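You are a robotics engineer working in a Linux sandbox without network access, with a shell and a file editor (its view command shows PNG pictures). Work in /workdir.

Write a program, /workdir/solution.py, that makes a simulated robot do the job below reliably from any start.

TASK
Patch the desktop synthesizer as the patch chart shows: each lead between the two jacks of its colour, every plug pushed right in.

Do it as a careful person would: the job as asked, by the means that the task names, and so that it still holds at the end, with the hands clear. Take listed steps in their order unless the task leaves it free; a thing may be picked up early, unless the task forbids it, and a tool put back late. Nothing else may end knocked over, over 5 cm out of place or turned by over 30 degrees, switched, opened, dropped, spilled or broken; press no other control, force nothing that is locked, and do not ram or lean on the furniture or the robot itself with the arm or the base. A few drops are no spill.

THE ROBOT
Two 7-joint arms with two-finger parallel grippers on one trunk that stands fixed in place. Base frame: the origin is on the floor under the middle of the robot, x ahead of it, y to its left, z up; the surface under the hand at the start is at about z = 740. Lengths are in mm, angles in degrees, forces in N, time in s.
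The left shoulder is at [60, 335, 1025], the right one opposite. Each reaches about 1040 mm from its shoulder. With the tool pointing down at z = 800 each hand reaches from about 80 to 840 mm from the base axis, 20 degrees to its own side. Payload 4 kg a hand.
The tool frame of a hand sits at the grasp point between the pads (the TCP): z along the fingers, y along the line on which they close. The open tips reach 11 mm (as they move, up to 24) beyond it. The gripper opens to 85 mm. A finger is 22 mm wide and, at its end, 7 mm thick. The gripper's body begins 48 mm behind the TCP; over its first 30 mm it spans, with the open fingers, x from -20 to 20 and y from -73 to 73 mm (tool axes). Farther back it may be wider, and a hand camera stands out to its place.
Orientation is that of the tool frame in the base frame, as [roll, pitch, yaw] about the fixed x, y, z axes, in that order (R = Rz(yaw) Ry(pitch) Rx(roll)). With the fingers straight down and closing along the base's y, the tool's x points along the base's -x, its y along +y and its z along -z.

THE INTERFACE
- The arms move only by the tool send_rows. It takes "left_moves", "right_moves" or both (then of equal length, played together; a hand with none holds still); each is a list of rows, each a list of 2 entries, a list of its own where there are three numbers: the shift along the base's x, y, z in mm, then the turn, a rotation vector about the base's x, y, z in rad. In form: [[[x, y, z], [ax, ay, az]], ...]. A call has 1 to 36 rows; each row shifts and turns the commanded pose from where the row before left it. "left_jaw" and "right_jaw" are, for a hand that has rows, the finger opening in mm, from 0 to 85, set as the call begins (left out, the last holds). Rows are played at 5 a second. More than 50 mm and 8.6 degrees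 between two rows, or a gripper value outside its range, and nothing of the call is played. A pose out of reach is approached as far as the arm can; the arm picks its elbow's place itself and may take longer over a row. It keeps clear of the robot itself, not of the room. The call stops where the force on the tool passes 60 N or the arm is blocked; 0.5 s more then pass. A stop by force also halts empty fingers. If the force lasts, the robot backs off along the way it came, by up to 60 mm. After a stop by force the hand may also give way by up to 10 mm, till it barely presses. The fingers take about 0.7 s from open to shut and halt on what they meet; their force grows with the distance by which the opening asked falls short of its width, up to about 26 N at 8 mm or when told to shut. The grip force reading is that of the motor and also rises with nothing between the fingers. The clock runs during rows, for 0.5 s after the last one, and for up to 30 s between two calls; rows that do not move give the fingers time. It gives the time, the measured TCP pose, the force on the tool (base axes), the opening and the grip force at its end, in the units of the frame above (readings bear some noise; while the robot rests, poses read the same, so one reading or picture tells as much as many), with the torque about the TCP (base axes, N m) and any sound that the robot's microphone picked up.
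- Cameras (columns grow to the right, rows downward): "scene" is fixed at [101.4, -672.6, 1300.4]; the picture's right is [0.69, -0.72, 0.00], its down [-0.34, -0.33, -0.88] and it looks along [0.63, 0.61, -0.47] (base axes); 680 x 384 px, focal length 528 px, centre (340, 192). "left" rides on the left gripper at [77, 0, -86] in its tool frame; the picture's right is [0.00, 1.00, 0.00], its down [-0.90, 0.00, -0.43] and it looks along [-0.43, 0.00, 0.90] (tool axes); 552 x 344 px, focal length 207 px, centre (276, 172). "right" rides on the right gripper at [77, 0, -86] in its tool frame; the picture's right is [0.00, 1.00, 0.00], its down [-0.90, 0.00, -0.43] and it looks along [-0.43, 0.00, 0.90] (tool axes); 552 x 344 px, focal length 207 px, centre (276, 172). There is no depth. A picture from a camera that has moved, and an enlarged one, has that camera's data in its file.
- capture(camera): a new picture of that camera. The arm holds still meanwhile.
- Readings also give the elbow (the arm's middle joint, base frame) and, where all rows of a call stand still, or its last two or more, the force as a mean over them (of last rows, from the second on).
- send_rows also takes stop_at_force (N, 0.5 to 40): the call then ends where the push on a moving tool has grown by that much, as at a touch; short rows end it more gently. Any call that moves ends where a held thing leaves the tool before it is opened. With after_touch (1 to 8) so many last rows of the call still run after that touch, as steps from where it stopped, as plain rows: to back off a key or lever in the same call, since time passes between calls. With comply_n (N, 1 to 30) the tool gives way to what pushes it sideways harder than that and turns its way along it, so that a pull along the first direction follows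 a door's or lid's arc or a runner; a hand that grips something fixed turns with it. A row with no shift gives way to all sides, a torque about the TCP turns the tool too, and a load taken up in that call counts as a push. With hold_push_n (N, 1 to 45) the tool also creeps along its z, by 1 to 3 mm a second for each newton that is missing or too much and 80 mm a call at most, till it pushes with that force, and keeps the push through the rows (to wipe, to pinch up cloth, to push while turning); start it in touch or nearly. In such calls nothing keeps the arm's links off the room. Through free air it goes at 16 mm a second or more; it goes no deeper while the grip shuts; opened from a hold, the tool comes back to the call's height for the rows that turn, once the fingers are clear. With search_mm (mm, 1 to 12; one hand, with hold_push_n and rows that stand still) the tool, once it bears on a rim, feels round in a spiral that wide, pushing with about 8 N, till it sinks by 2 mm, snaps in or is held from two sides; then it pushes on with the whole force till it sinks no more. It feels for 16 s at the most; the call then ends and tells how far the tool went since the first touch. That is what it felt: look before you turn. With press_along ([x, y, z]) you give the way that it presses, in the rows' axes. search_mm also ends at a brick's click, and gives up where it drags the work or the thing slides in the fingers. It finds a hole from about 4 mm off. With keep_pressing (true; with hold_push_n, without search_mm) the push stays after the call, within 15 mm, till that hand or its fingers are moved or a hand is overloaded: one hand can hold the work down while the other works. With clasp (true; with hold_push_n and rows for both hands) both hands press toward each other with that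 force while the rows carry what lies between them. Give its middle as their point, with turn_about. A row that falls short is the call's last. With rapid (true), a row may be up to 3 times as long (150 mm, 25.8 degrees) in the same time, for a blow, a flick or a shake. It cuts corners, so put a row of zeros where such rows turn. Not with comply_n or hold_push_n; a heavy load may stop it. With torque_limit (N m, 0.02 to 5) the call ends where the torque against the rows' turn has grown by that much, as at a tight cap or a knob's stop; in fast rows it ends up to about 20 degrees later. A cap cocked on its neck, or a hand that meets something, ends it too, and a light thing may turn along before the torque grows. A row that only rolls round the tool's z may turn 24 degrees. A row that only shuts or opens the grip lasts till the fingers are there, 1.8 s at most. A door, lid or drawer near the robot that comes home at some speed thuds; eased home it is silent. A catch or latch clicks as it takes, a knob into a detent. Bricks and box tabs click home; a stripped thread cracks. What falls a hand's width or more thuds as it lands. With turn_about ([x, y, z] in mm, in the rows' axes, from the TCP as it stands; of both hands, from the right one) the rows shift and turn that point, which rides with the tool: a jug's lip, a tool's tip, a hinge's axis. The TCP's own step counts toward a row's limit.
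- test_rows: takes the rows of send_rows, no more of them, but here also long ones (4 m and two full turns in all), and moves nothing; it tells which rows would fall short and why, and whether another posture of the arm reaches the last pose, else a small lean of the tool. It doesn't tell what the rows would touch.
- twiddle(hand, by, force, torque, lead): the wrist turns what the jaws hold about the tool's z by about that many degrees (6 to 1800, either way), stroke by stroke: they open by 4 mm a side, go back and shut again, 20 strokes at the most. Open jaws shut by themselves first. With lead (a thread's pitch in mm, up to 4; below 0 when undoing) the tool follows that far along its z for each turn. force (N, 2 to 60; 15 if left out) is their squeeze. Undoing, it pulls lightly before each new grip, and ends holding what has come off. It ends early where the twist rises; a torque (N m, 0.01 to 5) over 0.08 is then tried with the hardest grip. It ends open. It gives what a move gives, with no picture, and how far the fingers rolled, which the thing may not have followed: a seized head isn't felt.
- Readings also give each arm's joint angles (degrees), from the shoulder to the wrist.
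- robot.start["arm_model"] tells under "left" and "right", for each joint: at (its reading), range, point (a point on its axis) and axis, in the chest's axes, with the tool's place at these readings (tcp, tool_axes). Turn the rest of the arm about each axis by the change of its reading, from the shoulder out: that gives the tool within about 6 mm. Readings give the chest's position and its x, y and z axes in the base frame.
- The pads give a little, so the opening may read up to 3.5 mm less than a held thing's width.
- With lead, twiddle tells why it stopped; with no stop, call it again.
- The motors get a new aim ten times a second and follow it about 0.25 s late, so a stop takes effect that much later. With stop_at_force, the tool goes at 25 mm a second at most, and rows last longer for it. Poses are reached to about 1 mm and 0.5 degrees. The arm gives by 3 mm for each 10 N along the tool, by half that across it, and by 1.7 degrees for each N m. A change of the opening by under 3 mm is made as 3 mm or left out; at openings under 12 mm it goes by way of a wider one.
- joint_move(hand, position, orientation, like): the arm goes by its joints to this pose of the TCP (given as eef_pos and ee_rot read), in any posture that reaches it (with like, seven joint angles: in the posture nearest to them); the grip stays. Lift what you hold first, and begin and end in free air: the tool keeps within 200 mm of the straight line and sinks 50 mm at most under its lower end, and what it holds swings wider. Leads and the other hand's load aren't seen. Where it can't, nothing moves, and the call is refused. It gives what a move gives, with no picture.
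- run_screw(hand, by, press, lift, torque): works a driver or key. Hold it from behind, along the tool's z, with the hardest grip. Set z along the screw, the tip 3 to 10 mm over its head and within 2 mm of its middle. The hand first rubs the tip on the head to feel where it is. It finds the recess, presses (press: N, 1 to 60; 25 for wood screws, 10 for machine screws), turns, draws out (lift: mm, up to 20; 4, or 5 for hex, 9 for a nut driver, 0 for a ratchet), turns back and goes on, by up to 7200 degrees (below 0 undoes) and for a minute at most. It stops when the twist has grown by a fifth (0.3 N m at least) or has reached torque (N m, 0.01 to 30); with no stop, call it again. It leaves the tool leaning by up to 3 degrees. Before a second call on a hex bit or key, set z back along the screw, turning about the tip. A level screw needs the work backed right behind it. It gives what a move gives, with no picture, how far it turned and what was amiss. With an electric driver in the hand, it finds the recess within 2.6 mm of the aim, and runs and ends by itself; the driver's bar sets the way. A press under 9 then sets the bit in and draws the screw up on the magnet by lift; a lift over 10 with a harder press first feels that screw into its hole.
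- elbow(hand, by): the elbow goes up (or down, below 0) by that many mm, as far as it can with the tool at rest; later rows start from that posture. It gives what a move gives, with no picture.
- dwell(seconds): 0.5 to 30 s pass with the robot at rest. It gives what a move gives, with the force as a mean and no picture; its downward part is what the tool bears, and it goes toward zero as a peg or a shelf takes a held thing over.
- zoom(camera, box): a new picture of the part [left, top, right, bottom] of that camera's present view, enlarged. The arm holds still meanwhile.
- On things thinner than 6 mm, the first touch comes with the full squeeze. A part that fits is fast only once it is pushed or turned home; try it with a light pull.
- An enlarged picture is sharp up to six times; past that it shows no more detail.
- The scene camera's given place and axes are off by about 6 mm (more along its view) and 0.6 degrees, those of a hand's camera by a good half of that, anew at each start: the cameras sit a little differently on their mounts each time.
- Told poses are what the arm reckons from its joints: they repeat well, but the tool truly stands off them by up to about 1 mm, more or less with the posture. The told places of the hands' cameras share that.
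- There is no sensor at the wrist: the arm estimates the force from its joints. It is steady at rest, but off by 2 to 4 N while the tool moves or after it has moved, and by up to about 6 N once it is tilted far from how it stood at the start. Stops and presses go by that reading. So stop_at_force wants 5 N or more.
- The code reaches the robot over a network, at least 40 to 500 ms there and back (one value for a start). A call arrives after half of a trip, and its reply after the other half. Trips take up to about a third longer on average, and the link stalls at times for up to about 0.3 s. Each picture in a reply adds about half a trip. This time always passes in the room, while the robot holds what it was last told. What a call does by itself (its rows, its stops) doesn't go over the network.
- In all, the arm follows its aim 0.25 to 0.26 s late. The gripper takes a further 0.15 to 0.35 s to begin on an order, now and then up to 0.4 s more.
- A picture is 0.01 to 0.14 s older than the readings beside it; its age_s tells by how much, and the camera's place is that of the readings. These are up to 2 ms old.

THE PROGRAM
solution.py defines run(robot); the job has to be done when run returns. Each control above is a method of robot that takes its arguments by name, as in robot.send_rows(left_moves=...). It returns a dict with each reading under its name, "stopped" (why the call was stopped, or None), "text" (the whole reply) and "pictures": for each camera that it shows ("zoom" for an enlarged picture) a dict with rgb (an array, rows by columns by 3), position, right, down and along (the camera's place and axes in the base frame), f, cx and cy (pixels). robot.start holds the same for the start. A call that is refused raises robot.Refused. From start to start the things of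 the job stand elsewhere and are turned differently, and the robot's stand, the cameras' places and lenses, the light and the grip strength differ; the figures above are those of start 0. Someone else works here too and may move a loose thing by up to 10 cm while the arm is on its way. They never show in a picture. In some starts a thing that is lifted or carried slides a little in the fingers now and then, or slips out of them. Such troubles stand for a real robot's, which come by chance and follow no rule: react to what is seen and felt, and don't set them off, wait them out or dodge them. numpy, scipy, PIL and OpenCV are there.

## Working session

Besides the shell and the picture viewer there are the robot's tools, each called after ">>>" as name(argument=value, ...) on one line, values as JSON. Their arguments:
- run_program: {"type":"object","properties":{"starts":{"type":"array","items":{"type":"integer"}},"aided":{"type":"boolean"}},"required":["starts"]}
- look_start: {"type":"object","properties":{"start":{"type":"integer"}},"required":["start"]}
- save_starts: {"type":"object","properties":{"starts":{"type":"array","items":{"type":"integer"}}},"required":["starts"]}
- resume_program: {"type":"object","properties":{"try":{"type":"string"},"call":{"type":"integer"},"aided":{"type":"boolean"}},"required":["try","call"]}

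Start 0 reads:
time: 0.0
left_eef_pos: [427.0, 170.5, 1104.6]
left_ee_rot: [-179.9, -0.1, -179.9]
left_force: [0.0, 0.0, 0.0]
left_torque: [0.0, 0.0, 0.0]
left_width: 85.3
left_grasp_force: 0.1
left_joint angles: [0.3, 14.2, -30.5, 81.4, 7.1, 86.4, 149.4]
left_elbow: [159.9, 335.9, 1433.0]
right_eef_pos: [501.6, -209.3, 1047.1]
right_ee_rot: [180.0, 0.0, 179.9]
right_force: [0.0, 0.0, 0.0]
right_torque: [0.0, 0.0, 0.0]
right_width: 85.3
right_grasp_force: 0.2
right_joint angles: [-15.1, 28.3, -49.6, 79.2, 21.4, 82.1, 146.0]
right_elbow: [245.9, -388.2, 1398.1]
chest position: [-0.0, 0.1, 1024.8]
chest axes: [[1.0, -0.0004, 0.0], [0.0004, 1.0, 0.0], [0.0, 0.0, 1.0]]
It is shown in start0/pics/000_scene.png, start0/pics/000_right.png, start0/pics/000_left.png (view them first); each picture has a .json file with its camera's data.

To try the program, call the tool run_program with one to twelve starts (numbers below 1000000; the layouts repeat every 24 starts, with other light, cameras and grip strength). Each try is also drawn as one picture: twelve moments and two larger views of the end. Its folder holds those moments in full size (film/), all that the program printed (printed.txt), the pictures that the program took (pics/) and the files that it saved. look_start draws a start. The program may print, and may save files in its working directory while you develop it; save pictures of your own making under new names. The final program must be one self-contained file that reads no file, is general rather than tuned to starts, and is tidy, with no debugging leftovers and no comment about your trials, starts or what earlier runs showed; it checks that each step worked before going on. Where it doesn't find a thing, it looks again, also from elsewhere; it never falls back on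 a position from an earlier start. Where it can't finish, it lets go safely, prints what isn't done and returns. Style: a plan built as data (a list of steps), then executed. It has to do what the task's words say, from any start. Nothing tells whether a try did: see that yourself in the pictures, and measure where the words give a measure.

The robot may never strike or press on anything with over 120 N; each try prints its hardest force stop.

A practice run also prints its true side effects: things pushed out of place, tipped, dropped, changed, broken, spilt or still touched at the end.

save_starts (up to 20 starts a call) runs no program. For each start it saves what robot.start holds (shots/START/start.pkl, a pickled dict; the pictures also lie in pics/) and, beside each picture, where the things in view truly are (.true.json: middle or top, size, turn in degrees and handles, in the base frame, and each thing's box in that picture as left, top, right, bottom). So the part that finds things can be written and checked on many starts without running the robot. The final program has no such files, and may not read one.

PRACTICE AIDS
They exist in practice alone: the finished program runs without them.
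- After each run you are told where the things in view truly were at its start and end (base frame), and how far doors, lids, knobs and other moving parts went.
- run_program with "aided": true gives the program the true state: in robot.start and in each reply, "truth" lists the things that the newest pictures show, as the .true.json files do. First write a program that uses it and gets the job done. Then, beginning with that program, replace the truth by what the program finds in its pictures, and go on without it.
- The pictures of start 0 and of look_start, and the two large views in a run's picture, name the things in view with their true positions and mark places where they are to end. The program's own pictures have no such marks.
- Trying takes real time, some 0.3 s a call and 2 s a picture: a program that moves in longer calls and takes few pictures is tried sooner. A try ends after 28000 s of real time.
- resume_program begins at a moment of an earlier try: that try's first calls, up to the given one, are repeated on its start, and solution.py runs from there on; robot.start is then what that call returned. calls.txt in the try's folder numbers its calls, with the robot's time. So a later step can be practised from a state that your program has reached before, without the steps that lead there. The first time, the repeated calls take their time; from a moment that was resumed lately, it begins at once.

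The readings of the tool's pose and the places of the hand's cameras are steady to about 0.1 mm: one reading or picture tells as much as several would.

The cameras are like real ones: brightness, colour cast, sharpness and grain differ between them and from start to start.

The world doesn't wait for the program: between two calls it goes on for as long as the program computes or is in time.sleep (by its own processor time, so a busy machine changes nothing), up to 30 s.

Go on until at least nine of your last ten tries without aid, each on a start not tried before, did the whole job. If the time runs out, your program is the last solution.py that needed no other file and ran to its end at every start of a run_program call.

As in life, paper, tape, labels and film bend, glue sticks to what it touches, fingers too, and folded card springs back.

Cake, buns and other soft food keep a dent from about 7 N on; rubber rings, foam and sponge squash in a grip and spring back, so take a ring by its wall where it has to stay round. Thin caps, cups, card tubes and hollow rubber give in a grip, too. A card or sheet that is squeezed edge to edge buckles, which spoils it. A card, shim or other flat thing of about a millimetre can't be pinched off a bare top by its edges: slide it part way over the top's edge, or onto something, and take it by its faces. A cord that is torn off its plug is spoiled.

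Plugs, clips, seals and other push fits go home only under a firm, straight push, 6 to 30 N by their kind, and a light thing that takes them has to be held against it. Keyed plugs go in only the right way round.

```bash
cd /workdir; ls -laR . | head -50; cat start0/pics/*.json; nproc; free -g; python3 -c "import cv2, scipy, numpy; print(cv2.__version__, scipy.__version__, numpy.__version__)"; python3 --version; pip list 2>/dev/null
```

```text
.:
total 16
drwxr-xr-x  4 agent agent 4096 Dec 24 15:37 .
drwxr-xr-x 22 root  root  4096 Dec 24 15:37 ..
drwxr-xr-x  2 agent agent 4096 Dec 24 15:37 pics
drwxr-xr-x  3 agent agent 4096 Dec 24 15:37 start0

./pics:
total 8
drwxr-xr-x 2 agent agent 4096 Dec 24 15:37 .
drwxr-xr-x 4 agent agent 4096 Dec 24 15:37 ..

./start0:
total 12
drwxr-xr-x 3 agent agent 4096 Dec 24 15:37 .
drwxr-xr-x 4 agent agent 4096 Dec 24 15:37 ..
drwxr-xr-x 2 agent agent 4096 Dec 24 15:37 pics

./start0/pics:
total 1008
drwxr-xr-x 2 agent agent   4096 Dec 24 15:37 .
drwxr-xr-x 3 agent agent   4096 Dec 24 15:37 ..
-rw-r--r-- 1 agent agent    193 Jan  1  1970 000_left.json
-rw-r--r-- 1 agent agent 298170 Jan  1  1970 000_left.png
-rw-r--r-- 1 agent agent    196 Jan  1  1970 000_right.json
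-rw-r--r-- 1 agent agent 292967 Jan  1  1970 000_right.png
-rw-r--r-- 1 agent agent    197 Jan  1  1970 000_scene.json
-rw-r--r-- 1 agent agent 414141 Jan  1  1970 000_scene.png
{"position": [351.3, 170.1, 1192.0], "right": [-0.0016, 1.0, -0.0009], "down": [0.904, 0.0018, 0.4275], "along": [0.4275, -0.0001, -0.904], "f": 207.4, "cx": 276.0, "cy": 172.0, "age_s": 0.113}{"position": [424.6, -209.3, 1133.9], "right": [0.0016, 1.0, -0.0001], "down": [0.9032, -0.0014, 0.4293], "along": [0.4293, -0.0007, -0.9032], "f": 207.4, "cx": 276.0, "cy": 172.0, "age_s": 0.102}{"position": [101.4, -672.6, 1300.4], "right": [0.6945, -0.7195, 0.0], "down": [-0.3393, -0.3275, -0.8818], "along": [0.6345, 0.6124, -0.4715], "f": 527.5, "cx": 340.0, "cy": 192.0, "age_s": 0.105}2
               total        used        free      shared  buff/cache   available
Mem:               3           0           3           0           0           3
Swap:              0           0           0
4.12.0 1.16.1 2.3.5
Python 3.13.15
```

View /workdir/start0/pics/000_scene.png

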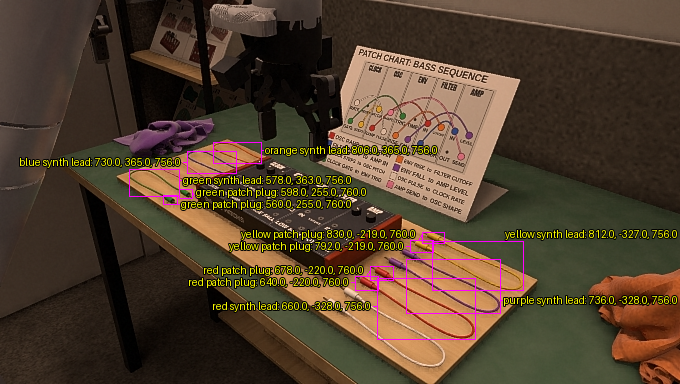

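View /workdir/start0/pics/000_right.png

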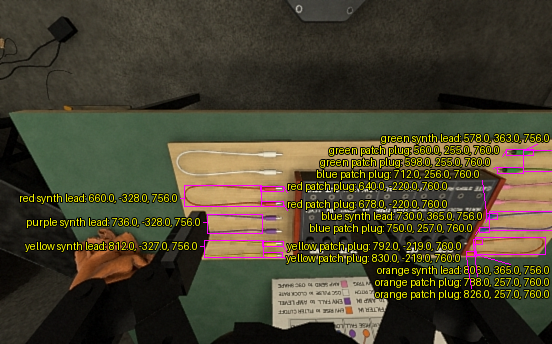

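View /workdir/start0/pics/000_left.png

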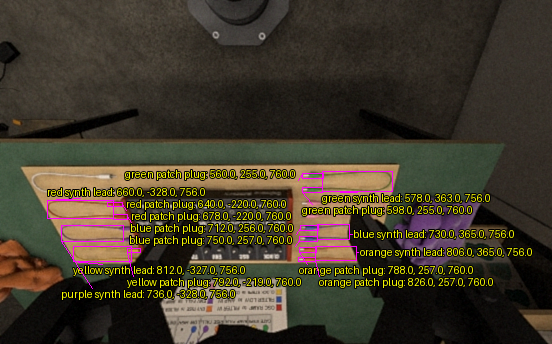

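>>> save_starts(starts=[0,1,2,3,4,5,6,7,8,9,10,11])

```text
shots/0: start.pkl, pics/000_scene.true.json, pics/000_right.true.json, pics/000_left.true.json
shots/1: start.pkl, pics/000_scene.true.json, pics/000_right.true.json, pics/000_left.true.json
shots/2: start.pkl, pics/000_scene.true.json, pics/000_right.true.json, pics/000_left.true.json
shots/3: start.pkl, pics/000_scene.true.json, pics/000_right.true.json, pics/000_left.true.json
shots/4: start.pkl, pics/000_scene.true.json, pics/000_right.true.json, pics/000_left.true.json
shots/5: start.pkl, pics/000_scene.true.json, pics/000_right.true.json, pics/000_left.true.json
shots/6: start.pkl, pics/000_scene.true.json, pics/000_right.true.json, pics/000_left.true.json
shots/7: start.pkl, pics/000_scene.true.json, pics/000_right.true.json, pics/000_left.true.json
shots/8: start.pkl, pics/000_scene.true.json, pics/000_right.true.json, pics/000_left.true.json
shots/9: start.pkl, pics/000_scene.true.json, pics/000_right.true.json, pics/000_left.true.json
shots/10: start.pkl, pics/000_scene.true.json, pics/000_right.true.json, pics/000_left.true.json
shots/11: start.pkl, pics/000_scene.true.json, pics/000_right.true.json, pics/000_left.true.json
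```

>>> look_start(start=1)

```text
time: 0.0
left_eef_pos: [419.9, 186.7, 1078.2]
left_ee_rot: [180.0, -0.2, 179.7]
left_force: [0.0, 0.0, 0.0]
left_torque: [0.0, 0.0, 0.0]
left_width: 85.2
left_grasp_force: 0.0
left_joint angles: [-5.4, 13.4, -34.4, 87.7, 7.5, 81.3, 150.9]
left_elbow: [152.9, 345.0, 1435.1]
right_eef_pos: [479.9, -254.3, 1038.7]
right_ee_rot: [179.9, 0.0, 180.0]
right_force: [0.0, 0.0, 0.0]
right_torque: [0.0, 0.0, 0.0]
right_width: 85.2
right_grasp_force: 0.0
right_joint angles: [-32.7, 32.9, -71.6, 86.2, 31.3, 83.3, 140.3]
right_elbow: [242.8, -459.1, 1381.0]
chest position: [-0.1, -0.1, 1024.9]
chest axes: [[1.0, -0.0004, 0.0], [0.0004, 1.0, 0.0], [0.0, 0.0, 1.0]]
pictures: runs/002_start1/pics/000_scene.png, runs/002_start1/pics/000_right.png, runs/002_start1/pics/000_left.png
```

```bash
cd /workdir; ls shots/0 shots/0/pics; cat shots/0/pics/000_scene.true.json; echo; python3 -c "
import pickle
s=pickle.load(open('shots/0/start.pkl','rb'))
for k,v in s.items():
    if k=='pictures':
        for c,p in v.items(): print(c,{a:(b.shape if hasattr(b,'shape') and a=='rgb' else b) for a,b in p.items()})
    else: print(k,repr(v))
"
```

```text
shots/0:
pics
start.pkl

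shots/0/pics:
000_left.json
000_left.png
000_left.true.json
000_right.json
000_right.png
000_right.true.json
000_scene.json
000_scene.png
000_scene.true.json
{"time_s": 0.0, "things": [{"name": "red synth lead", "centre": [660.0, -328.0, 756.0], "corners": [[646.0, -400.0, 756.0], [676.0, -400.0, 756.0], [678.0, -244.0, 759.0], [640.0, -244.0, 759.0]], "top_z": 759.0, "box": [377, 278, 475, 339]}, {"name": "red patch plug", "centre": [640.0, -220.0, 760.0], "size": [12.0, 12.0, 48.0], "yaw": -178.0, "tilt": 90, "foot_top_z": [754.0, 766.0], "box": [355, 276, 378, 290]}, {"name": "red patch plug", "centre": [678.0, -220.0, 760.0], "size": [12.0, 12.0, 48.0], "yaw": 0.0, "tilt": 90, "foot_top_z": [754.0, 766.0], "box": [370, 266, 393, 280]}, {"name": "blue synth lead", "centre": [730.0, 365.0, 756.0], "corners": [[712.0, 280.0, 759.0], [750.0, 281.0, 759.0], [744.0, 436.0, 756.0], [715.0, 436.0, 756.0]], "top_z": 759.0, "box": [187, 151, 236, 173]}, {"name": "blue patch plug", "centre": [712.0, 256.0, 760.0], "size": [12.0, 12.0, 48.0], "yaw": 178.0, "tilt": 90, "foot_top_z": [754.0, 766.0]}, {"name": "blue patch plug", "centre": [750.0, 257.0, 760.0], "size": [12.0, 12.0, 48.0], "yaw": 2.0, "tilt": 90, "foot_top_z": [754.0, 766.0]}, {"name": "yellow synth lead", "centre": [812.0, -327.0, 756.0], "corners": [[799.0, -398.0, 756.0], [828.0, -399.0, 756.0], [830.0, -243.0, 759.0], [792.0, -243.0, 759.0]], "top_z": 759.0, "box": [432, 241, 523, 290]}, {"name": "yellow patch plug", "centre": [792.0, -219.0, 760.0], "size": [12.0, 12.0, 48.0], "yaw": -178.0, "tilt": 90, "foot_top_z": [754.0, 766.0], "box": [410, 240, 433, 252]}, {"name": "yellow patch plug", "centre": [830.0, -219.0, 760.0], "size": [12.0, 12.0, 48.0], "yaw": 0.0, "tilt": 90, "foot_top_z": [754.0, 766.0], "box":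 [422, 232, 444, 243]}, {"name": "green synth lead", "centre": [578.0, 363.0, 756.0], "corners": [[560.0, 279.0, 759.0], [598.0, 279.0, 759.0], [592.0, 435.0, 756.0], [563.0, 435.0, 756.0]], "top_z": 759.0, "box": [129, 169, 179, 196]}, {"name": "green patch plug", "centre": [560.0, 255.0, 760.0], "size": [12.0, 12.0, 48.0], "yaw": 178.0, "tilt": 90, "foot_top_z": [754.0, 766.0], "box": [163, 195, 177, 204]}, {"name": "green patch plug", "centre": [598.0, 255.0, 760.0], "size": [12.0, 12.0, 48.0], "yaw": 3.0, "tilt": 90, "foot_top_z": [754.0, 766.0], "box": [179, 189, 192, 198]}, {"name": "orange synth lead", "centre": [806.0, 365.0, 756.0], "corners": [[788.0, 281.0, 759.0], [826.0, 281.0, 759.0], [819.0, 436.0, 756.0], [790.0, 437.0, 756.0]], "top_z": 759.0, "box": [213, 142, 261, 163]}, {"name": "orange patch plug", "centre": [788.0, 257.0, 760.0], "size": [12.0, 12.0, 48.0], "yaw": 179.0, "tilt": 90, "foot_top_z": [754.0, 766.0]}, {"name": "orange patch plug", "centre": [826.0, 257.0, 760.0], "size": [12.0, 12.0, 48.0], "yaw": 3.0, "tilt": 90, "foot_top_z": [754.0, 766.0]}, {"name": "purple synth lead", "centre": [736.0, -328.0, 756.0], "corners": [[723.0, -399.0, 756.0], [752.0, -399.0, 756.0], [754.0, -243.0, 759.0], [716.0, -244.0, 759.0]], "top_z": 759.0, "box": [406, 259, 500, 313]}]}
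stopped None
text 'time: 0.0\nleft_eef_pos: [427.0, 170.5, 1104.6]\nleft_ee_rot: [-179.9, -0.1, -179.9]\nleft_force: [0.0, 0.0, 0.0]\nleft_torque: [0.0, 0.0, 0.0]\nleft_width: 85.3\nleft_grasp_force: 0.1\nleft_joint angles: [0.3, 14.2, -30.5, 81.4, 7.1, 86.4, 149.4]\nleft_elbow: [159.9, 335.9, 1433.0]\nright_eef_pos: [501.6, -209.3, 1047.1]\nright_ee_rot: [180.0, 0.0, 179.9]\nright_force: [0.0, 0.0, 0.0]\nright_torque: [0.0, 0.0, 0.0]\nright_width: 85.3\nright_grasp_force: 0.2\nright_joint angles: [-15.1, 28.3, -49.6, 79.2, 21.4, 82.1, 146.0]\nright_elbow: [245.9, -388.2, 1398.1]\nchest position: [-0.0, 0.1, 1024.8]\nchest axes: [[1.0, -0.0004, 0.0], [0.0004, 1.0, 0.0], [0.0, 0.0, 1.0]]'
time 0.0
left_eef_pos [427.0, 170.5, 1104.6]
left_ee_rot [-179.9, -0.1, -179.9]
left_force [0.0, 0.0, 0.0]
left_torque [0.0, 0.0, 0.0]
left_width 85.3
left_grasp_force 0.1
left_joint angles [0.3, 14.2, -30.5, 81.4, 7.1, 86.4, 149.4]
left_elbow [159.9, 335.9, 1433.0]
right_eef_pos [501.6, -209.3, 1047.1]
right_ee_rot [180.0, 0.0, 179.9]
right_force [0.0, 0.0, 0.0]
right_torque [0.0, 0.0, 0.0]
right_width 85.3
right_grasp_force 0.2
right_joint angles [-15.1, 28.3, -49.6, 79.2, 21.4, 82.1, 146.0]
right_elbow [245.9, -388.2, 1398.1]
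chest position [-0.0, 0.1, 1024.8]
chest axes [[1.0, -0.0004, 0.0], [0.0004, 1.0, 0.0], [0.0, 0.0, 1.0]]
scene {'position': array([ 101.4, -672.6, 1300.4]), 'right': array([ 0.6945, -0.7195,  0.    ]), 'down': array([-0.3393, -0.3275, -0.8818]), 'along': array([ 0.6345,  0.6124, -0.4715]), 'f': 527.5, 'cx': 340.0, 'cy': 192.0, 'age_s': 0.105, 'rgb': (384, 680, 3)}
right {'position': array([ 424.6, -209.3, 1133.9]), 'right': array([ 1.6e-03,  1.0e+00, -1.0e-04]), 'down': array([ 0.9032, -0.0014,  0.4293]), 'along': array([ 4.293e-01, -7.000e-04, -9.032e-01]), 'f': 207.4, 'cx': 276.0, 'cy': 172.0, 'age_s': 0.102, 'rgb': (344, 552, 3)}
left {'position': array([ 351.3,  170.1, 1192. ]), 'right': array([-1.6e-03,  1.0e+00, -9.0e-04]), 'down': array([0.904 , 0.0018, 0.4275]), 'along': array([ 4.275e-01, -1.000e-04, -9.040e-01]), 'f': 207.4, 'cx': 276.0, 'cy': 172.0, 'age_s': 0.113, 'rgb': (344, 552, 3)}
arm_model {'left': {'at': [0.31, 14.23, -30.47, 81.35, 7.07, 86.41, 149.43], 'range': [[-175.0, 175.0], [-126.0, 126.0], [-175.0, 175.0], [2.0, 145.0], [-175.0, 175.0], [-117.0, 117.0], [-175.0, 175.0]], 'point': [[60.0, 330.0, -128.4], [60.0, 335.4, 0.0], [111.8, 341.5, 203.9], [160.3, 335.7, 408.6], [336.5, 224.8, 396.1], [427.5, 171.0, 389.4], [427.1, 170.7, 221.9]], 'axis': [[0.0, 0.0, -1.0], [0.0054, 1.0, 0.0], [0.2459, -0.0013, 0.9693], [0.4962, 0.8592, -0.1247], [0.8602, -0.506, -0.0638], [0.5069, 0.862, -0.0019], [-0.0019, -0.0011, -1.0]], 'slides': [False, False, False, False, False, False, False], 'tcp': [426.8, 170.5, 79.9], 'tool_axes': [[-1.0, -0.0019, 0.0019], [-0.0019, 1.0, -0.0011], [-0.0019, -0.0011, -1.0]]}, 'right': {'at': [-15.11, 28.3, -49.56, 79.23, 21.37, 82.06, 146.02], 'range': [[-175.0, 175.0], [-126.0, 126.0], [-175.0, 175.0], [2.0, 145.0], [-175.0, 175.0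], [-117.0, 117.0], [-175.0, 175.0]], 'point': [[60.0, -330.0, -128.4], [58.6, -335.2, 0.0], [153.2, -367.3, 185.2], [246.5, -388.2, 372.8], [414.8, -268.0, 346.4], [501.8, -209.3, 331.8], [501.7, -209.1, 164.4]], 'axis': [[0.0, 0.0, 1.0], [0.2607, 0.9654, 0.0], [-0.4577, 0.1236, -0.8805], [-0.4779, 0.8009, 0.3608], [-0.8221, -0.5525, 0.1375], [-0.5578, 0.83, 0.0], [-0.0005, -0.0003, 1.0]], 'slides': [False, False, False, False, False, False, False], 'tcp': [501.8, -209.1, 22.3], 'tool_axes': [[-1.0, 0.0013, -0.0005], [0.0013, 1.0, 0.0003], [0.0005, 0.0003, -1.0]]}}
```

>>> save_starts(starts=[12,13,14,15,16,17,18,19,20,21,22,23])

```text
shots/12: start.pkl, pics/000_scene.true.json, pics/000_right.true.json, pics/000_left.true.json
shots/13: start.pkl, pics/000_scene.true.json, pics/000_right.true.json, pics/000_left.true.json
shots/14: start.pkl, pics/000_scene.true.json, pics/000_right.true.json, pics/000_left.true.json
shots/15: start.pkl, pics/000_scene.true.json, pics/000_right.true.json, pics/000_left.true.json
shots/16: start.pkl, pics/000_scene.true.json, pics/000_right.true.json, pics/000_left.true.json
shots/17: start.pkl, pics/000_scene.true.json, pics/000_right.true.json, pics/000_left.true.json
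shots/18: start.pkl, pics/000_scene.true.json, pics/000_right.true.json, pics/000_left.true.json
shots/19: start.pkl, pics/000_scene.true.json, pics/000_right.true.json, pics/000_left.true.json
shots/20: start.pkl, pics/000_scene.true.json, pics/000_right.true.json, pics/000_left.true.json
shots/21: start.pkl, pics/000_scene.true.json, pics/000_right.true.json, pics/000_left.true.json
shots/22: start.pkl, pics/000_scene.true.json, pics/000_right.true.json, pics/000_left.true.json
shots/23: start.pkl, pics/000_scene.true.json, pics/000_right.true.json, pics/000_left.true.json
```

```bash
cd /workdir; mkdir -p v; python3 -c "
import pickle, numpy as np, cv2
ims=[]
for i in range(24):
    s=pickle.load(open(f'shots/{i}/start.pkl','rb'))
    im=s['pictures']['scene']['rgb'].copy()
    cv2.putText(im,str(i),(10,30),0,1,(255,255,0),2)
    ims.append(im)
for k in range(2):
    g=np.vstack([np.hstack(ims[k*12+r*3:k*12+r*3+3]) for r in range(4)])
    cv2.imwrite(f'v/scenes{k}.png',g[:,:,::-1])
"
python3 -c "
import json
for i in range(24):
    seen={}
    for c in ['scene','left','right']:
        t=json.load(open(f'/workdir/shots/{i}/pics/000_{c}.true.json'))
        for th in t['things']:
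            seen[(th['name'],tuple(th['centre']))]=th
    print(i, sorted([(k[0].replace(' synth lead',''),k[1]) for k in seen if 'plug' not in k[0]],key=lambda k:(k[1][1]>0,k[1][0])))
"
```

```text
0 [('red', (660.0, -328.0, 756.0)), ('purple', (736.0, -328.0, 756.0)), ('yellow', (812.0, -327.0, 756.0)), ('green', (578.0, 363.0, 756.0)), ('blue', (730.0, 365.0, 756.0)), ('orange', (806.0, 365.0, 756.0))]
1 [('red', (657.0, -328.0, 756.0)), ('purple', (733.0, -328.0, 756.0)), ('yellow', (809.0, -328.0, 756.0)), ('green', (581.0, 365.0, 756.0)), ('blue', (733.0, 365.0, 756.0)), ('orange', (809.0, 365.0, 756.0))]
2 [('red', (651.0, -215.0, 756.0)), ('purple', (727.0, -217.0, 756.0)), ('yellow', (803.0, -219.0, 756.0)), ('green', (596.0, 480.0, 756.0)), ('blue', (748.0, 475.0, 756.0)), ('orange', (824.0, 473.0, 756.0))]
3 [('red', (644.0, -259.0, 756.0)), ('purple', (720.0, -259.0, 756.0)), ('yellow', (796.0, -259.0, 756.0)), ('green', (572.0, 434.0, 756.0)), ('blue', (724.0, 434.0, 756.0)), ('orange', (800.0, 433.0, 756.0))]
4 [('red', (654.0, -218.0, 756.0)), ('purple', (730.0, -218.0, 756.0)), ('yellow', (806.0, -219.0, 756.0)), ('green', (585.0, 476.0, 756.0)), ('blue', (737.0, 474.0, 756.0)), ('orange', (813.0, 473.0, 756.0))]
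5 [('red', (648.0, -310.0, 756.0)), ('purple', (724.0, -310.0, 756.0)), ('yellow', (800.0, -310.0, 756.0)), ('green', (572.0, 382.0, 756.0)), ('blue', (724.0, 382.0, 756.0)), ('orange', (800.0, 382.0, 756.0))]
6 [('red', (661.0, -271.0, 756.0)), ('purple', (737.0, -271.0, 756.0)), ('yellow', (813.0, -270.0, 756.0)), ('green', (579.0, 421.0, 756.0)), ('blue', (731.0, 422.0, 756.0)), ('orange', (807.0, 422.0, 756.0))]
7 [('red', (667.0, -307.0, 756.0)), ('purple', (743.0, -306.0, 756.0)), ('yellow', (819.0, -305.0, 756.0)), ('green', (583.0, 385.0, 756.0)), ('blue', (735.0, 387.0, 756.0)), ('orange', (811.0, 387.0, 756.0))]
8 [('red', (648.0, -126.0, 756.0)), ('purple', (724.0, -129.0, 756.0)), ('yellow', (800.0, -132.0, 756.0)), ('green', (603.0, 569.0, 756.0)), ('blue', (755.0, 563.0, 756.0)), ('orange', (831.0, 559.0, 756.0))]
9 [('red', (662.0, -301.0, 756.0)), ('purple', (739.0, -301.0, 756.0)), ('yellow', (815.0, -301.0, 756.0)), ('green', (586.0, 391.0, 756.0)), ('blue', (738.0, 391.0, 756.0)), ('orange', (814.0, 391.0, 756.0))]
10 [('red', (658.0, -226.0, 756.0)), ('purple', (734.0, -225.0, 756.0)), ('yellow', (810.0, -224.0, 756.0)), ('green', (574.0, 465.0, 756.0)), ('blue', (726.0, 467.0, 756.0)), ('orange', (802.0, 468.0, 756.0))]
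11 [('red', (661.0, -314.0, 756.0)), ('purple', (737.0, -311.0, 756.0)), ('yellow', (812.0, -308.0, 756.0)), ('green', (559.0, 376.0, 756.0)), ('blue', (711.0, 381.0, 756.0)), ('orange', (787.0, 384.0, 756.0))]
12 [('red', (649.0, -312.0, 756.0)), ('purple', (725.0, -312.0, 756.0)), ('yellow', (801.0, -312.0, 756.0)), ('green', (569.0, 380.0, 756.0)), ('blue', (721.0, 381.0, 756.0)), ('orange', (797.0, 381.0, 756.0))]
13 [('red', (663.0, -334.0, 756.0)), ('purple', (739.0, -333.0, 756.0)), ('yellow', (815.0, -332.0, 756.0)), ('green', (575.0, 357.0, 756.0)), ('blue', (727.0, 360.0, 756.0)), ('orange', (803.0, 361.0, 756.0))]
14 [('red', (644.0, -331.0, 756.0)), ('purple', (720.0, -331.0, 756.0)), ('yellow', (796.0, -330.0, 756.0)), ('green', (561.0, 361.0, 756.0)), ('blue', (713.0, 362.0, 756.0)), ('orange', (789.0, 363.0, 756.0))]
15 [('red', (660.0, -329.0, 756.0)), ('purple', (736.0, -326.0, 756.0)), ('yellow', (812.0, -324.0, 756.0)), ('green', (563.0, 361.0, 756.0)), ('blue', (715.0, 366.0, 756.0)), ('orange', (791.0, 368.0, 756.0))]
16 [('red', (662.0, -331.0, 756.0)), ('purple', (738.0, -331.0, 756.0)), ('yellow', (814.0, -331.0, 756.0)), ('green', (586.0, 361.0, 756.0)), ('blue', (738.0, 361.0, 756.0)), ('orange', (814.0, 361.0, 756.0))]
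17 [('red', (643.0, -230.0, 756.0)), ('purple', (719.0, -232.0, 756.0)), ('yellow', (795.0, -235.0, 756.0)), ('green', (592.0, 465.0, 756.0)), ('blue', (744.0, 460.0, 756.0)), ('orange', (820.0, 457.0, 756.0))]
18 [('red', (664.0, -257.0, 756.0)), ('purple', (740.0, -255.0, 756.0)), ('yellow', (816.0, -253.0, 756.0)), ('green', (568.0, 433.0, 756.0)), ('blue', (720.0, 438.0, 756.0)), ('orange', (796.0, 440.0, 756.0))]
19 [('red', (656.0, -316.0, 756.0)), ('purple', (732.0, -318.0, 756.0)), ('yellow', (808.0, -321.0, 756.0)), ('green', (603.0, 379.0, 756.0)), ('blue', (754.0, 374.0, 756.0)), ('orange', (830.0, 372.0, 756.0))]
20 [('red', (668.0, -327.0, 756.0)), ('purple', (744.0, -323.0, 756.0)), ('yellow', (820.0, -320.0, 756.0)), ('green', (560.0, 361.0, 756.0)), ('blue', (712.0, 369.0, 756.0)), ('orange', (788.0, 372.0, 756.0))]
21 [('red', (658.0, -330.0, 756.0)), ('purple', (734.0, -328.0, 756.0)), ('yellow', (810.0, -326.0, 756.0)), ('green', (564.0, 360.0, 756.0)), ('blue', (716.0, 364.0, 756.0)), ('orange', (792.0, 366.0, 756.0))]
22 [('red', (639.0, -329.0, 756.0)), ('purple', (715.0, -331.0, 756.0)), ('yellow', (791.0, -332.0, 756.0)), ('green', (576.0, 365.0, 756.0)), ('blue', (728.0, 362.0, 756.0)), ('orange', (804.0, 360.0, 756.0))]
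23 [('red', (664.0, -219.0, 756.0)), ('purple', (740.0, -219.0, 756.0)), ('yellow', (816.0, -219.0, 756.0)), ('green', (588.0, 473.0, 756.0)), ('blue', (740.0, 473.0, 756.0)), ('orange', (816.0, 473.0, 756.0))]
```

View /workdir/v/scenes0.png

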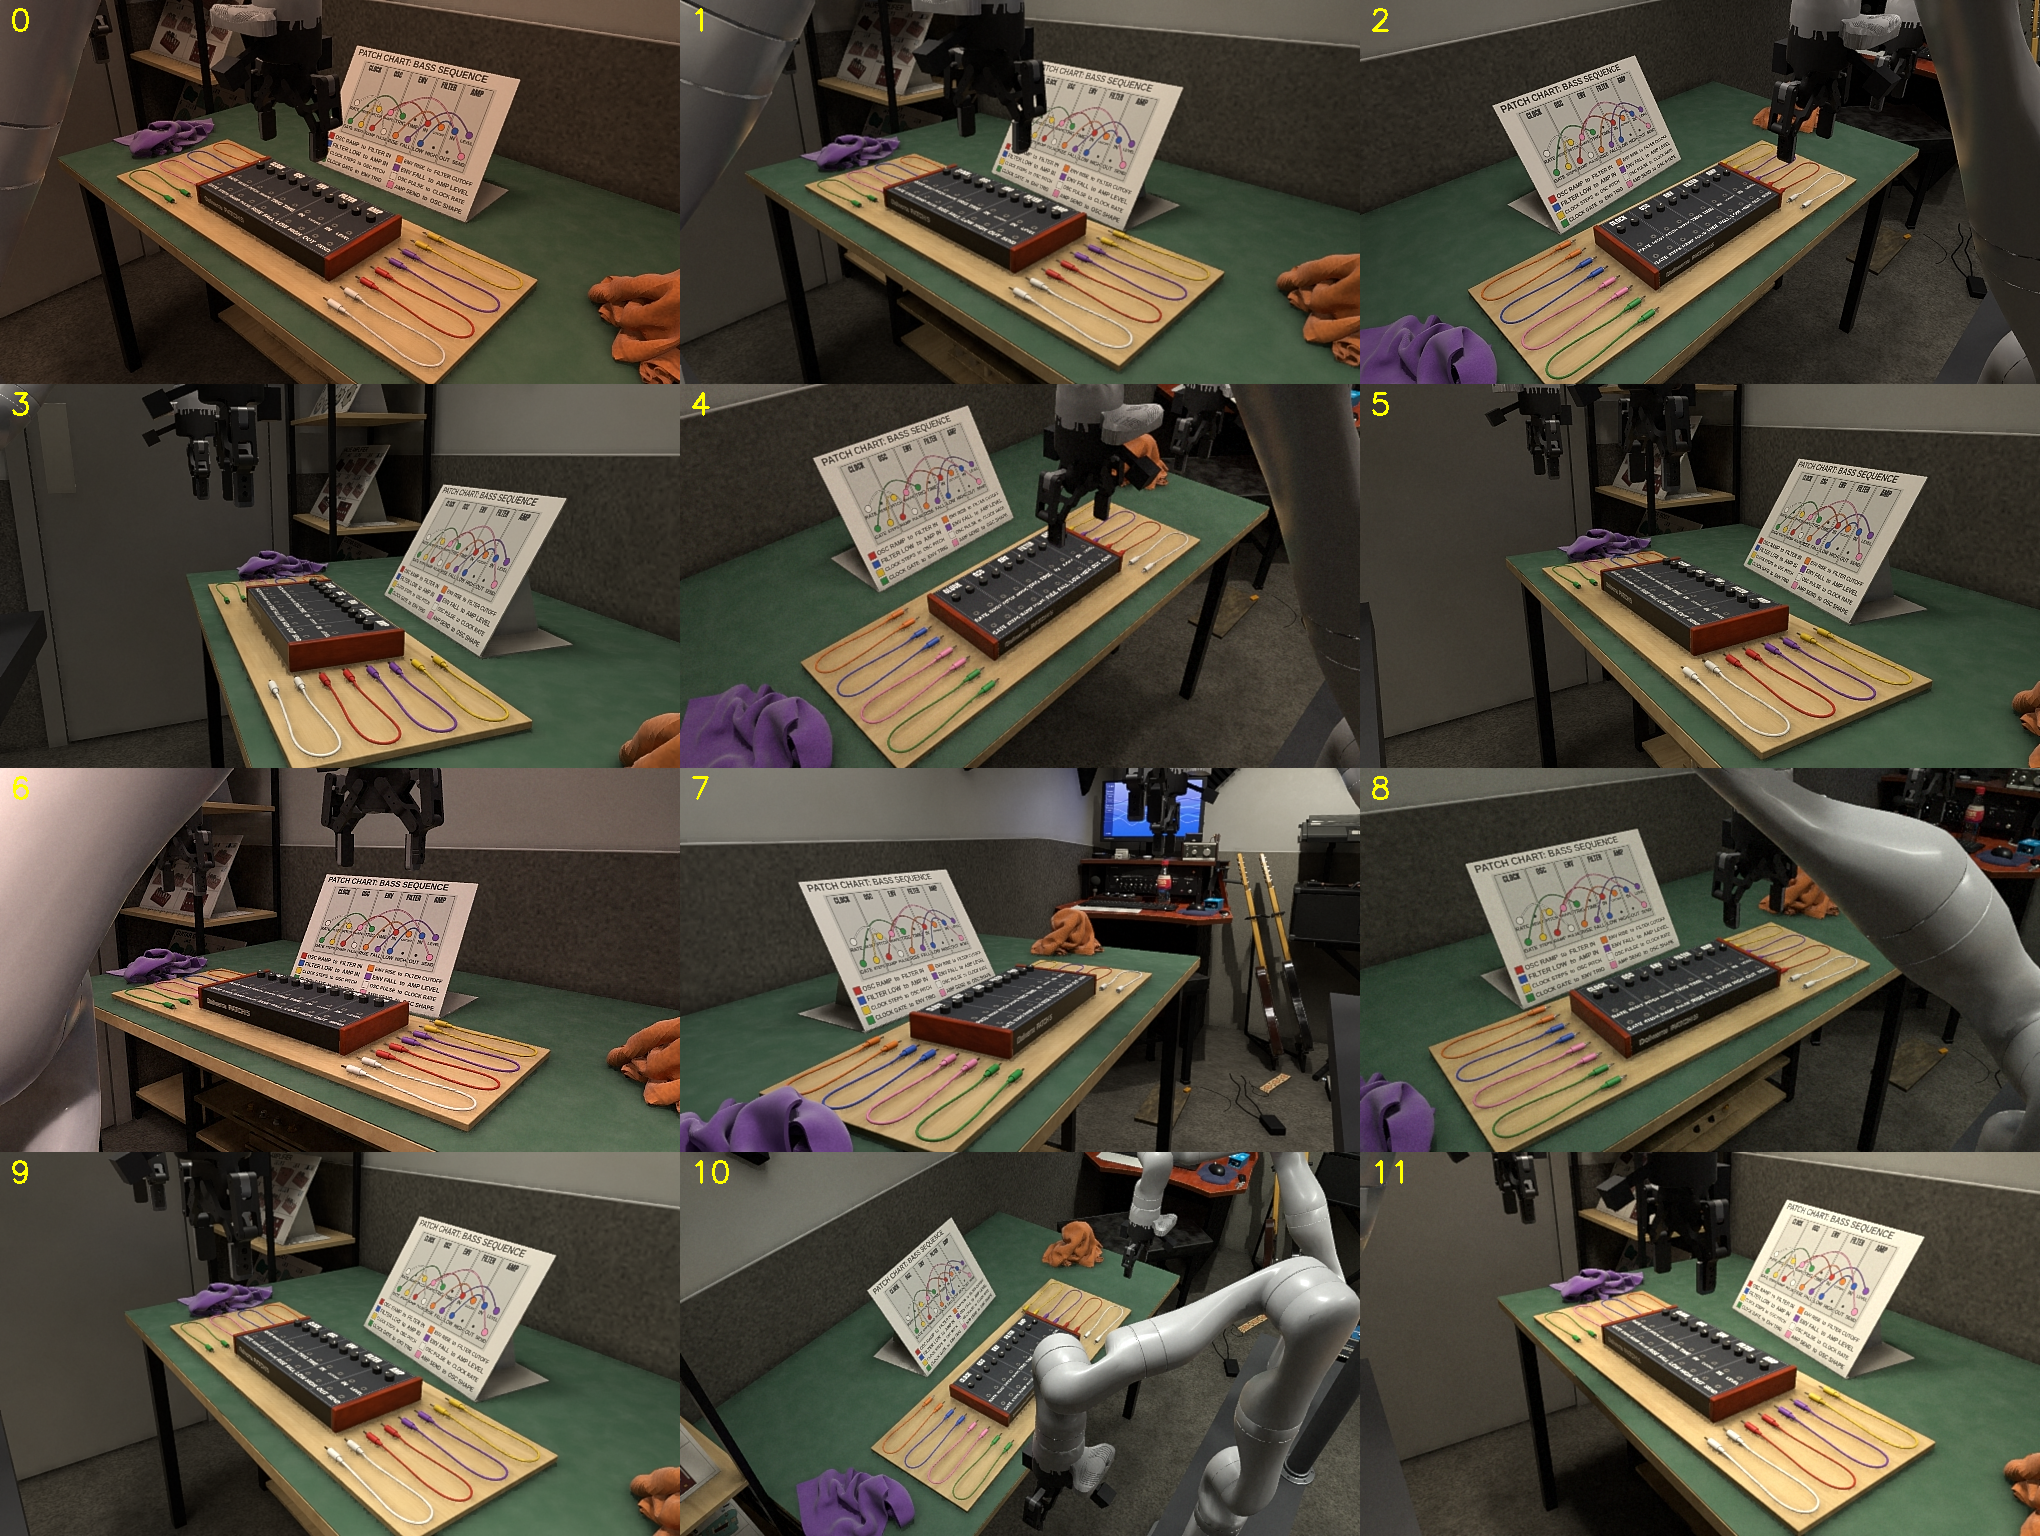

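View /workdir/v/scenes1.png

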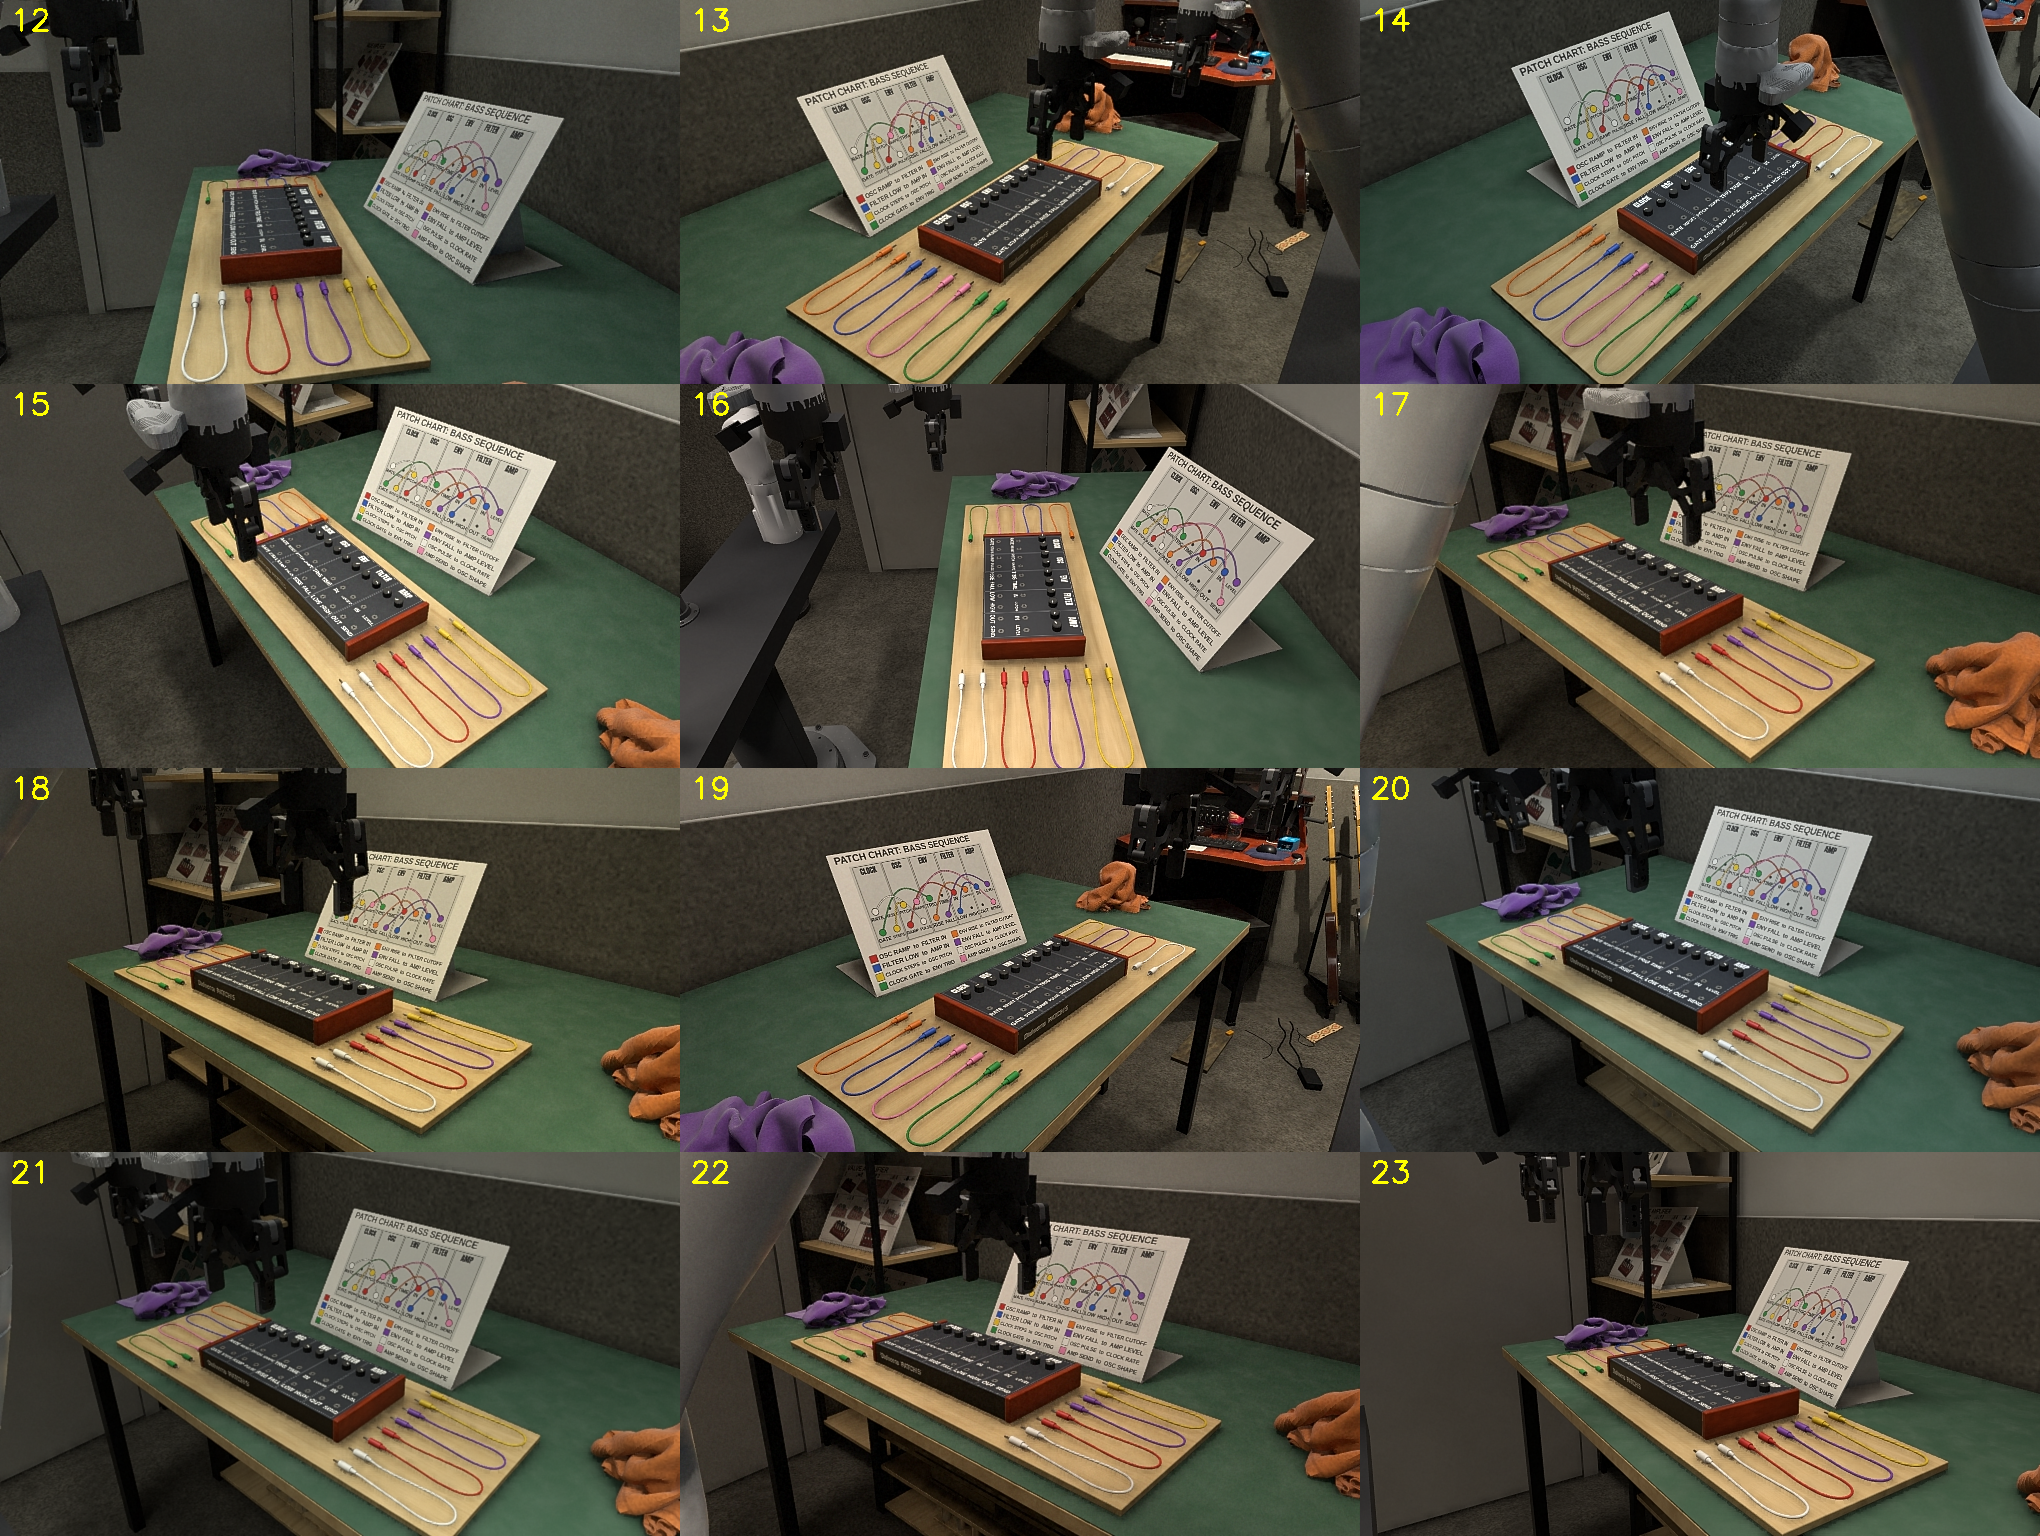

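```bash
cd /workdir; cat > solution.py <<'EOF'
import numpy as np, pickle, time
from scipy.spatial.transform import Rotation as Rot
def pose(r,h):
    return np.array(r[h+'_eef_pos']), Rot.from_euler('xyz', r[h+'_ee_rot'], degrees=True).as_matrix()
def go(robot, r, h, p, R, **kw):
    p0,R0=pose(r,h)
    d=np.array(p)-p0; w=Rot.from_matrix(R@R0.T).as_rotvec()
    n=int(max(np.ceil(np.linalg.norm(d)/35),np.ceil(np.degrees(np.linalg.norm(w))/7),1))
    rows=[[list(d/n),list(w/n)]]*n
    r=robot.send_rows(**{h+'_moves':rows},**kw)
    print(r['text']); print(list(r['pictures']))
    return r
def run(robot):
    r=robot.start
    print(r.get('truth'))
    z=robot.zoom(camera='scene',box=[330,40,530,230]); print(z['text'], {k:(v.shape if k=='rgb' else v) for k,v in z['pictures']['zoom'].items()})
    z=robot.zoom(camera='scene',box=[190,150,410,290])
    z=robot.zoom(camera='scene',box=[310,220,450,320])
    D=np.diag([-1.,1,-1])
    r=go(robot,r,'left',[430,400,1100],D)
    r=go(robot,r,'right',[700,0,900],D)
    z=robot.capture(camera='right'); print(z['text'])
    z=robot.zoom(camera='right',box=[76,40,476,290]); print({k:(v.shape if k=='rgb' else v) for k,v in z['pictures']['zoom'].items()})
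    z=robot.zoom(camera='right',box=[226,100,326,200]);print({k:(v.shape if k=='rgb' else v) for k,v in z['pictures']['zoom'].items()})
    r=go(robot,r,'right',[660,-220,830],D)
    z=robot.capture(camera='right')
    z=robot.zoom(camera='right',box=[206,80,346,200])
    r=go(robot,r,'right',[660,-220,830],D,right_jaw=12)
    z=robot.capture(camera='right')
    z=robot.capture(camera='scene')
    z=robot.zoom(camera='scene',box=[280,100,480,320])
    r=go(robot,r,'right',[600,0,1000],Rot.from_euler('y',-35,degrees=True).as_matrix()@D)
    z=robot.capture(camera='right')
    z=robot.zoom(camera='right',box=[176,140,376,300])
EOF
```

```text
(no output)
```

>>> run_program(starts=[0], aided=true)

```text
start 0: the program ran to its end; ended at 17 s after 18 calls; force stops 0; side effects: none; picture: runs/004_start0/film.png
truly, at the start (base frame, mm): red synth lead middle [660.0, -328.0, 756.0]; red patch plug middle [640.0, -220.0, 760.0], turned -178.0 degrees; red patch plug middle [678.0, -220.0, 760.0], turned 0.0 degrees; blue synth lead middle [730.0, 365.0, 756.0]; blue patch plug middle [712.0, 256.0, 760.0], turned 178.0 degrees; blue patch plug middle [750.0, 257.0, 760.0], turned 2.0 degrees; yellow synth lead middle [812.0, -327.0, 756.0]; yellow patch plug middle [792.0, -219.0, 760.0], turned -178.0 degrees; yellow patch plug middle [830.0, -219.0, 760.0], turned 0.0 degrees; green synth lead middle [578.0, 363.0, 756.0]; green patch plug middle [560.0, 255.0, 760.0], turned 178.0 degrees; green patch plug middle [598.0, 255.0, 760.0], turned 3.0 degrees; orange synth lead middle [806.0, 365.0, 756.0]; orange patch plug middle [788.0, 257.0, 760.0], turned 179.0 degrees; orange patch plug middle [826.0, 257.0, 760.0], turned 3.0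 degrees; purple synth lead middle [736.0, -328.0, 756.0]
truly, at the end (base frame, mm): red synth lead middle [660.0, -328.0, 756.0]; red patch plug middle [640.0, -220.0, 760.0], turned -178.0 degrees; red patch plug middle [678.0, -220.0, 760.0], turned 0.0 degrees; blue synth lead middle [730.0, 365.0, 756.0]; blue patch plug middle [712.0, 256.0, 760.0], turned 178.0 degrees; blue patch plug middle [750.0, 257.0, 760.0], turned 2.0 degrees; yellow synth lead middle [812.0, -327.0, 756.0]; yellow patch plug middle [792.0, -219.0, 760.0], turned -178.0 degrees; yellow patch plug middle [830.0, -219.0, 760.0], turned 0.0 degrees; green synth lead middle [578.0, 363.0, 756.0]; green patch plug middle [560.0, 255.0, 760.0], turned 178.0 degrees; green patch plug middle [598.0, 255.0, 760.0], turned 3.0 degrees; orange synth lead middle [806.0, 365.0, 756.0]; orange patch plug middle [788.0, 257.0, 760.0], turned 179.0 degrees; orange patch plug middle [826.0, 257.0, 760.0], turned 3.0 degrees; purple synth lead middle [736.0, -328.0, 756.0]
cy': 181.6, 'age_s': 0.104, 'rgb': (344, 552, 3)}
{'position': array([616.1,  -6.3, 990.2]), 'right': array([0.0013, 1.    , 0.0011]), 'down': array([ 0.902 , -0.0016,  0.4317]), 'along': array([ 4.317e-01,  4.000e-04, -9.020e-01]), 'f': 713.5, 'cx': 276.0, 'cy': 247.7, 'age_s': 0.107, 'rgb': (344, 552, 3)}
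time: 10.5
left_eef_pos: [430.1, 399.7, 1099.4]
left_ee_rot: [-179.8, -0.1, -179.9]
left_force: [1.8, 0.2, 1.0]
left_torque: [0.0, 0.3, 0.0]
left_width: 85.3
left_grasp_force: 0.0
left_joint angles: [-56.2, 17.0, -61.0, 85.6, 14.7, 86.1, 175.2]
left_elbow: [118.1, 432.8, 1428.9]
right_eef_pos: [660.0, -219.9, 829.9]
right_ee_rot: [179.8, 0.2, -179.9]
right_force: [-1.9, 0.3, -0.4]
right_torque: [-0.01, -0.27, 0.06]
right_width: 85.3
right_grasp_force: 0.0
right_joint angles: [-5.5, 56.9, -35.7, 65.1, 31.9, 67.0, 150.6]
right_elbow: [407.9, -370.1, 1257.9]
right joints allow a turn about the tool's z of: [360.0, -30.0]
chest position: [-0.0, 0.1, 1024.8]
chest axes: [[1.0, 0.0, 0.0], [0.0, 1.0, 0.0], [0.0, 0.0, 1.0]]
[]
time: 12.6
left_eef_pos: [430.1, 399.5, 1099.4]
left_ee_rot: [-179.9, -0.1, -179.9]
left_force: [1.4, 0.2, 1.0]
left_torque: [-0.01, 0.24, 0.01]
left_width: 85.3
left_grasp_force: 0.0
left_joint angles: [-56.2, 17.0, -61.0, 85.6, 14.7, 86.1, 175.2]
left_elbow: [118.1, 432.8, 1428.9]
right_eef_pos: [660.2, -219.9, 829.6]
right_ee_rot: [179.9, 0.2, 180.0]
right_force: [-1.8, -0.1, -0.8]
right_torque: [0.08, -0.28, -0.1]
right_width: 11.9
right_grasp_force: 0.0
right_joint angles: [-5.3, 57.0, -35.6, 64.9, 32.0, 67.1, 150.5]
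right_elbow: [409.0, -369.0, 1257.0]
right joints allow a turn about the tool's z of: [360.0, -30.0]
chest position: [-0.0, 0.1, 1024.8]
chest axes: [[1.0, 0.0, 0.0], [0.0, 1.0, 0.0], [0.0, 0.0, 1.0]]
[]
time: 16.6
left_eef_pos: [430.0, 399.1, 1099.6]
left_ee_rot: [-179.9, -0.1, -179.9]
left_force: [1.0, -0.2, 0.5]
left_torque: [0.06, 0.16, 0.01]
left_width: 85.3
left_grasp_force: 0.0
left_joint angles: [-56.2, 17.0, -61.0, 85.6, 14.7, 86.1, 175.1]
left_elbow: [118.0, 432.0, 1429.1]
right_eef_pos: [600.1, -1.4, 999.1]
right_ee_rot: [-179.9, 34.8, 179.9]
right_force: [-0.4, -0.2, 0.2]
right_torque: [0.1, 0.01, -0.16]
right_width: 11.9
right_grasp_force: 0.0
right_joint angles: [26.3, 32.2, -25.3, 85.5, 51.7, 50.1, 105.1]
right_elbow: [262.0, -237.1, 1381.9]
right joints allow a turn about the tool's z of: [360.0, -80.0]
chest position: [-0.0, 0.1, 1024.8]
chest axes: [[1.0, 0.0, 0.0], [0.0, 1.0, 0.0], [0.0, 0.0, 1.0]]
[]
```

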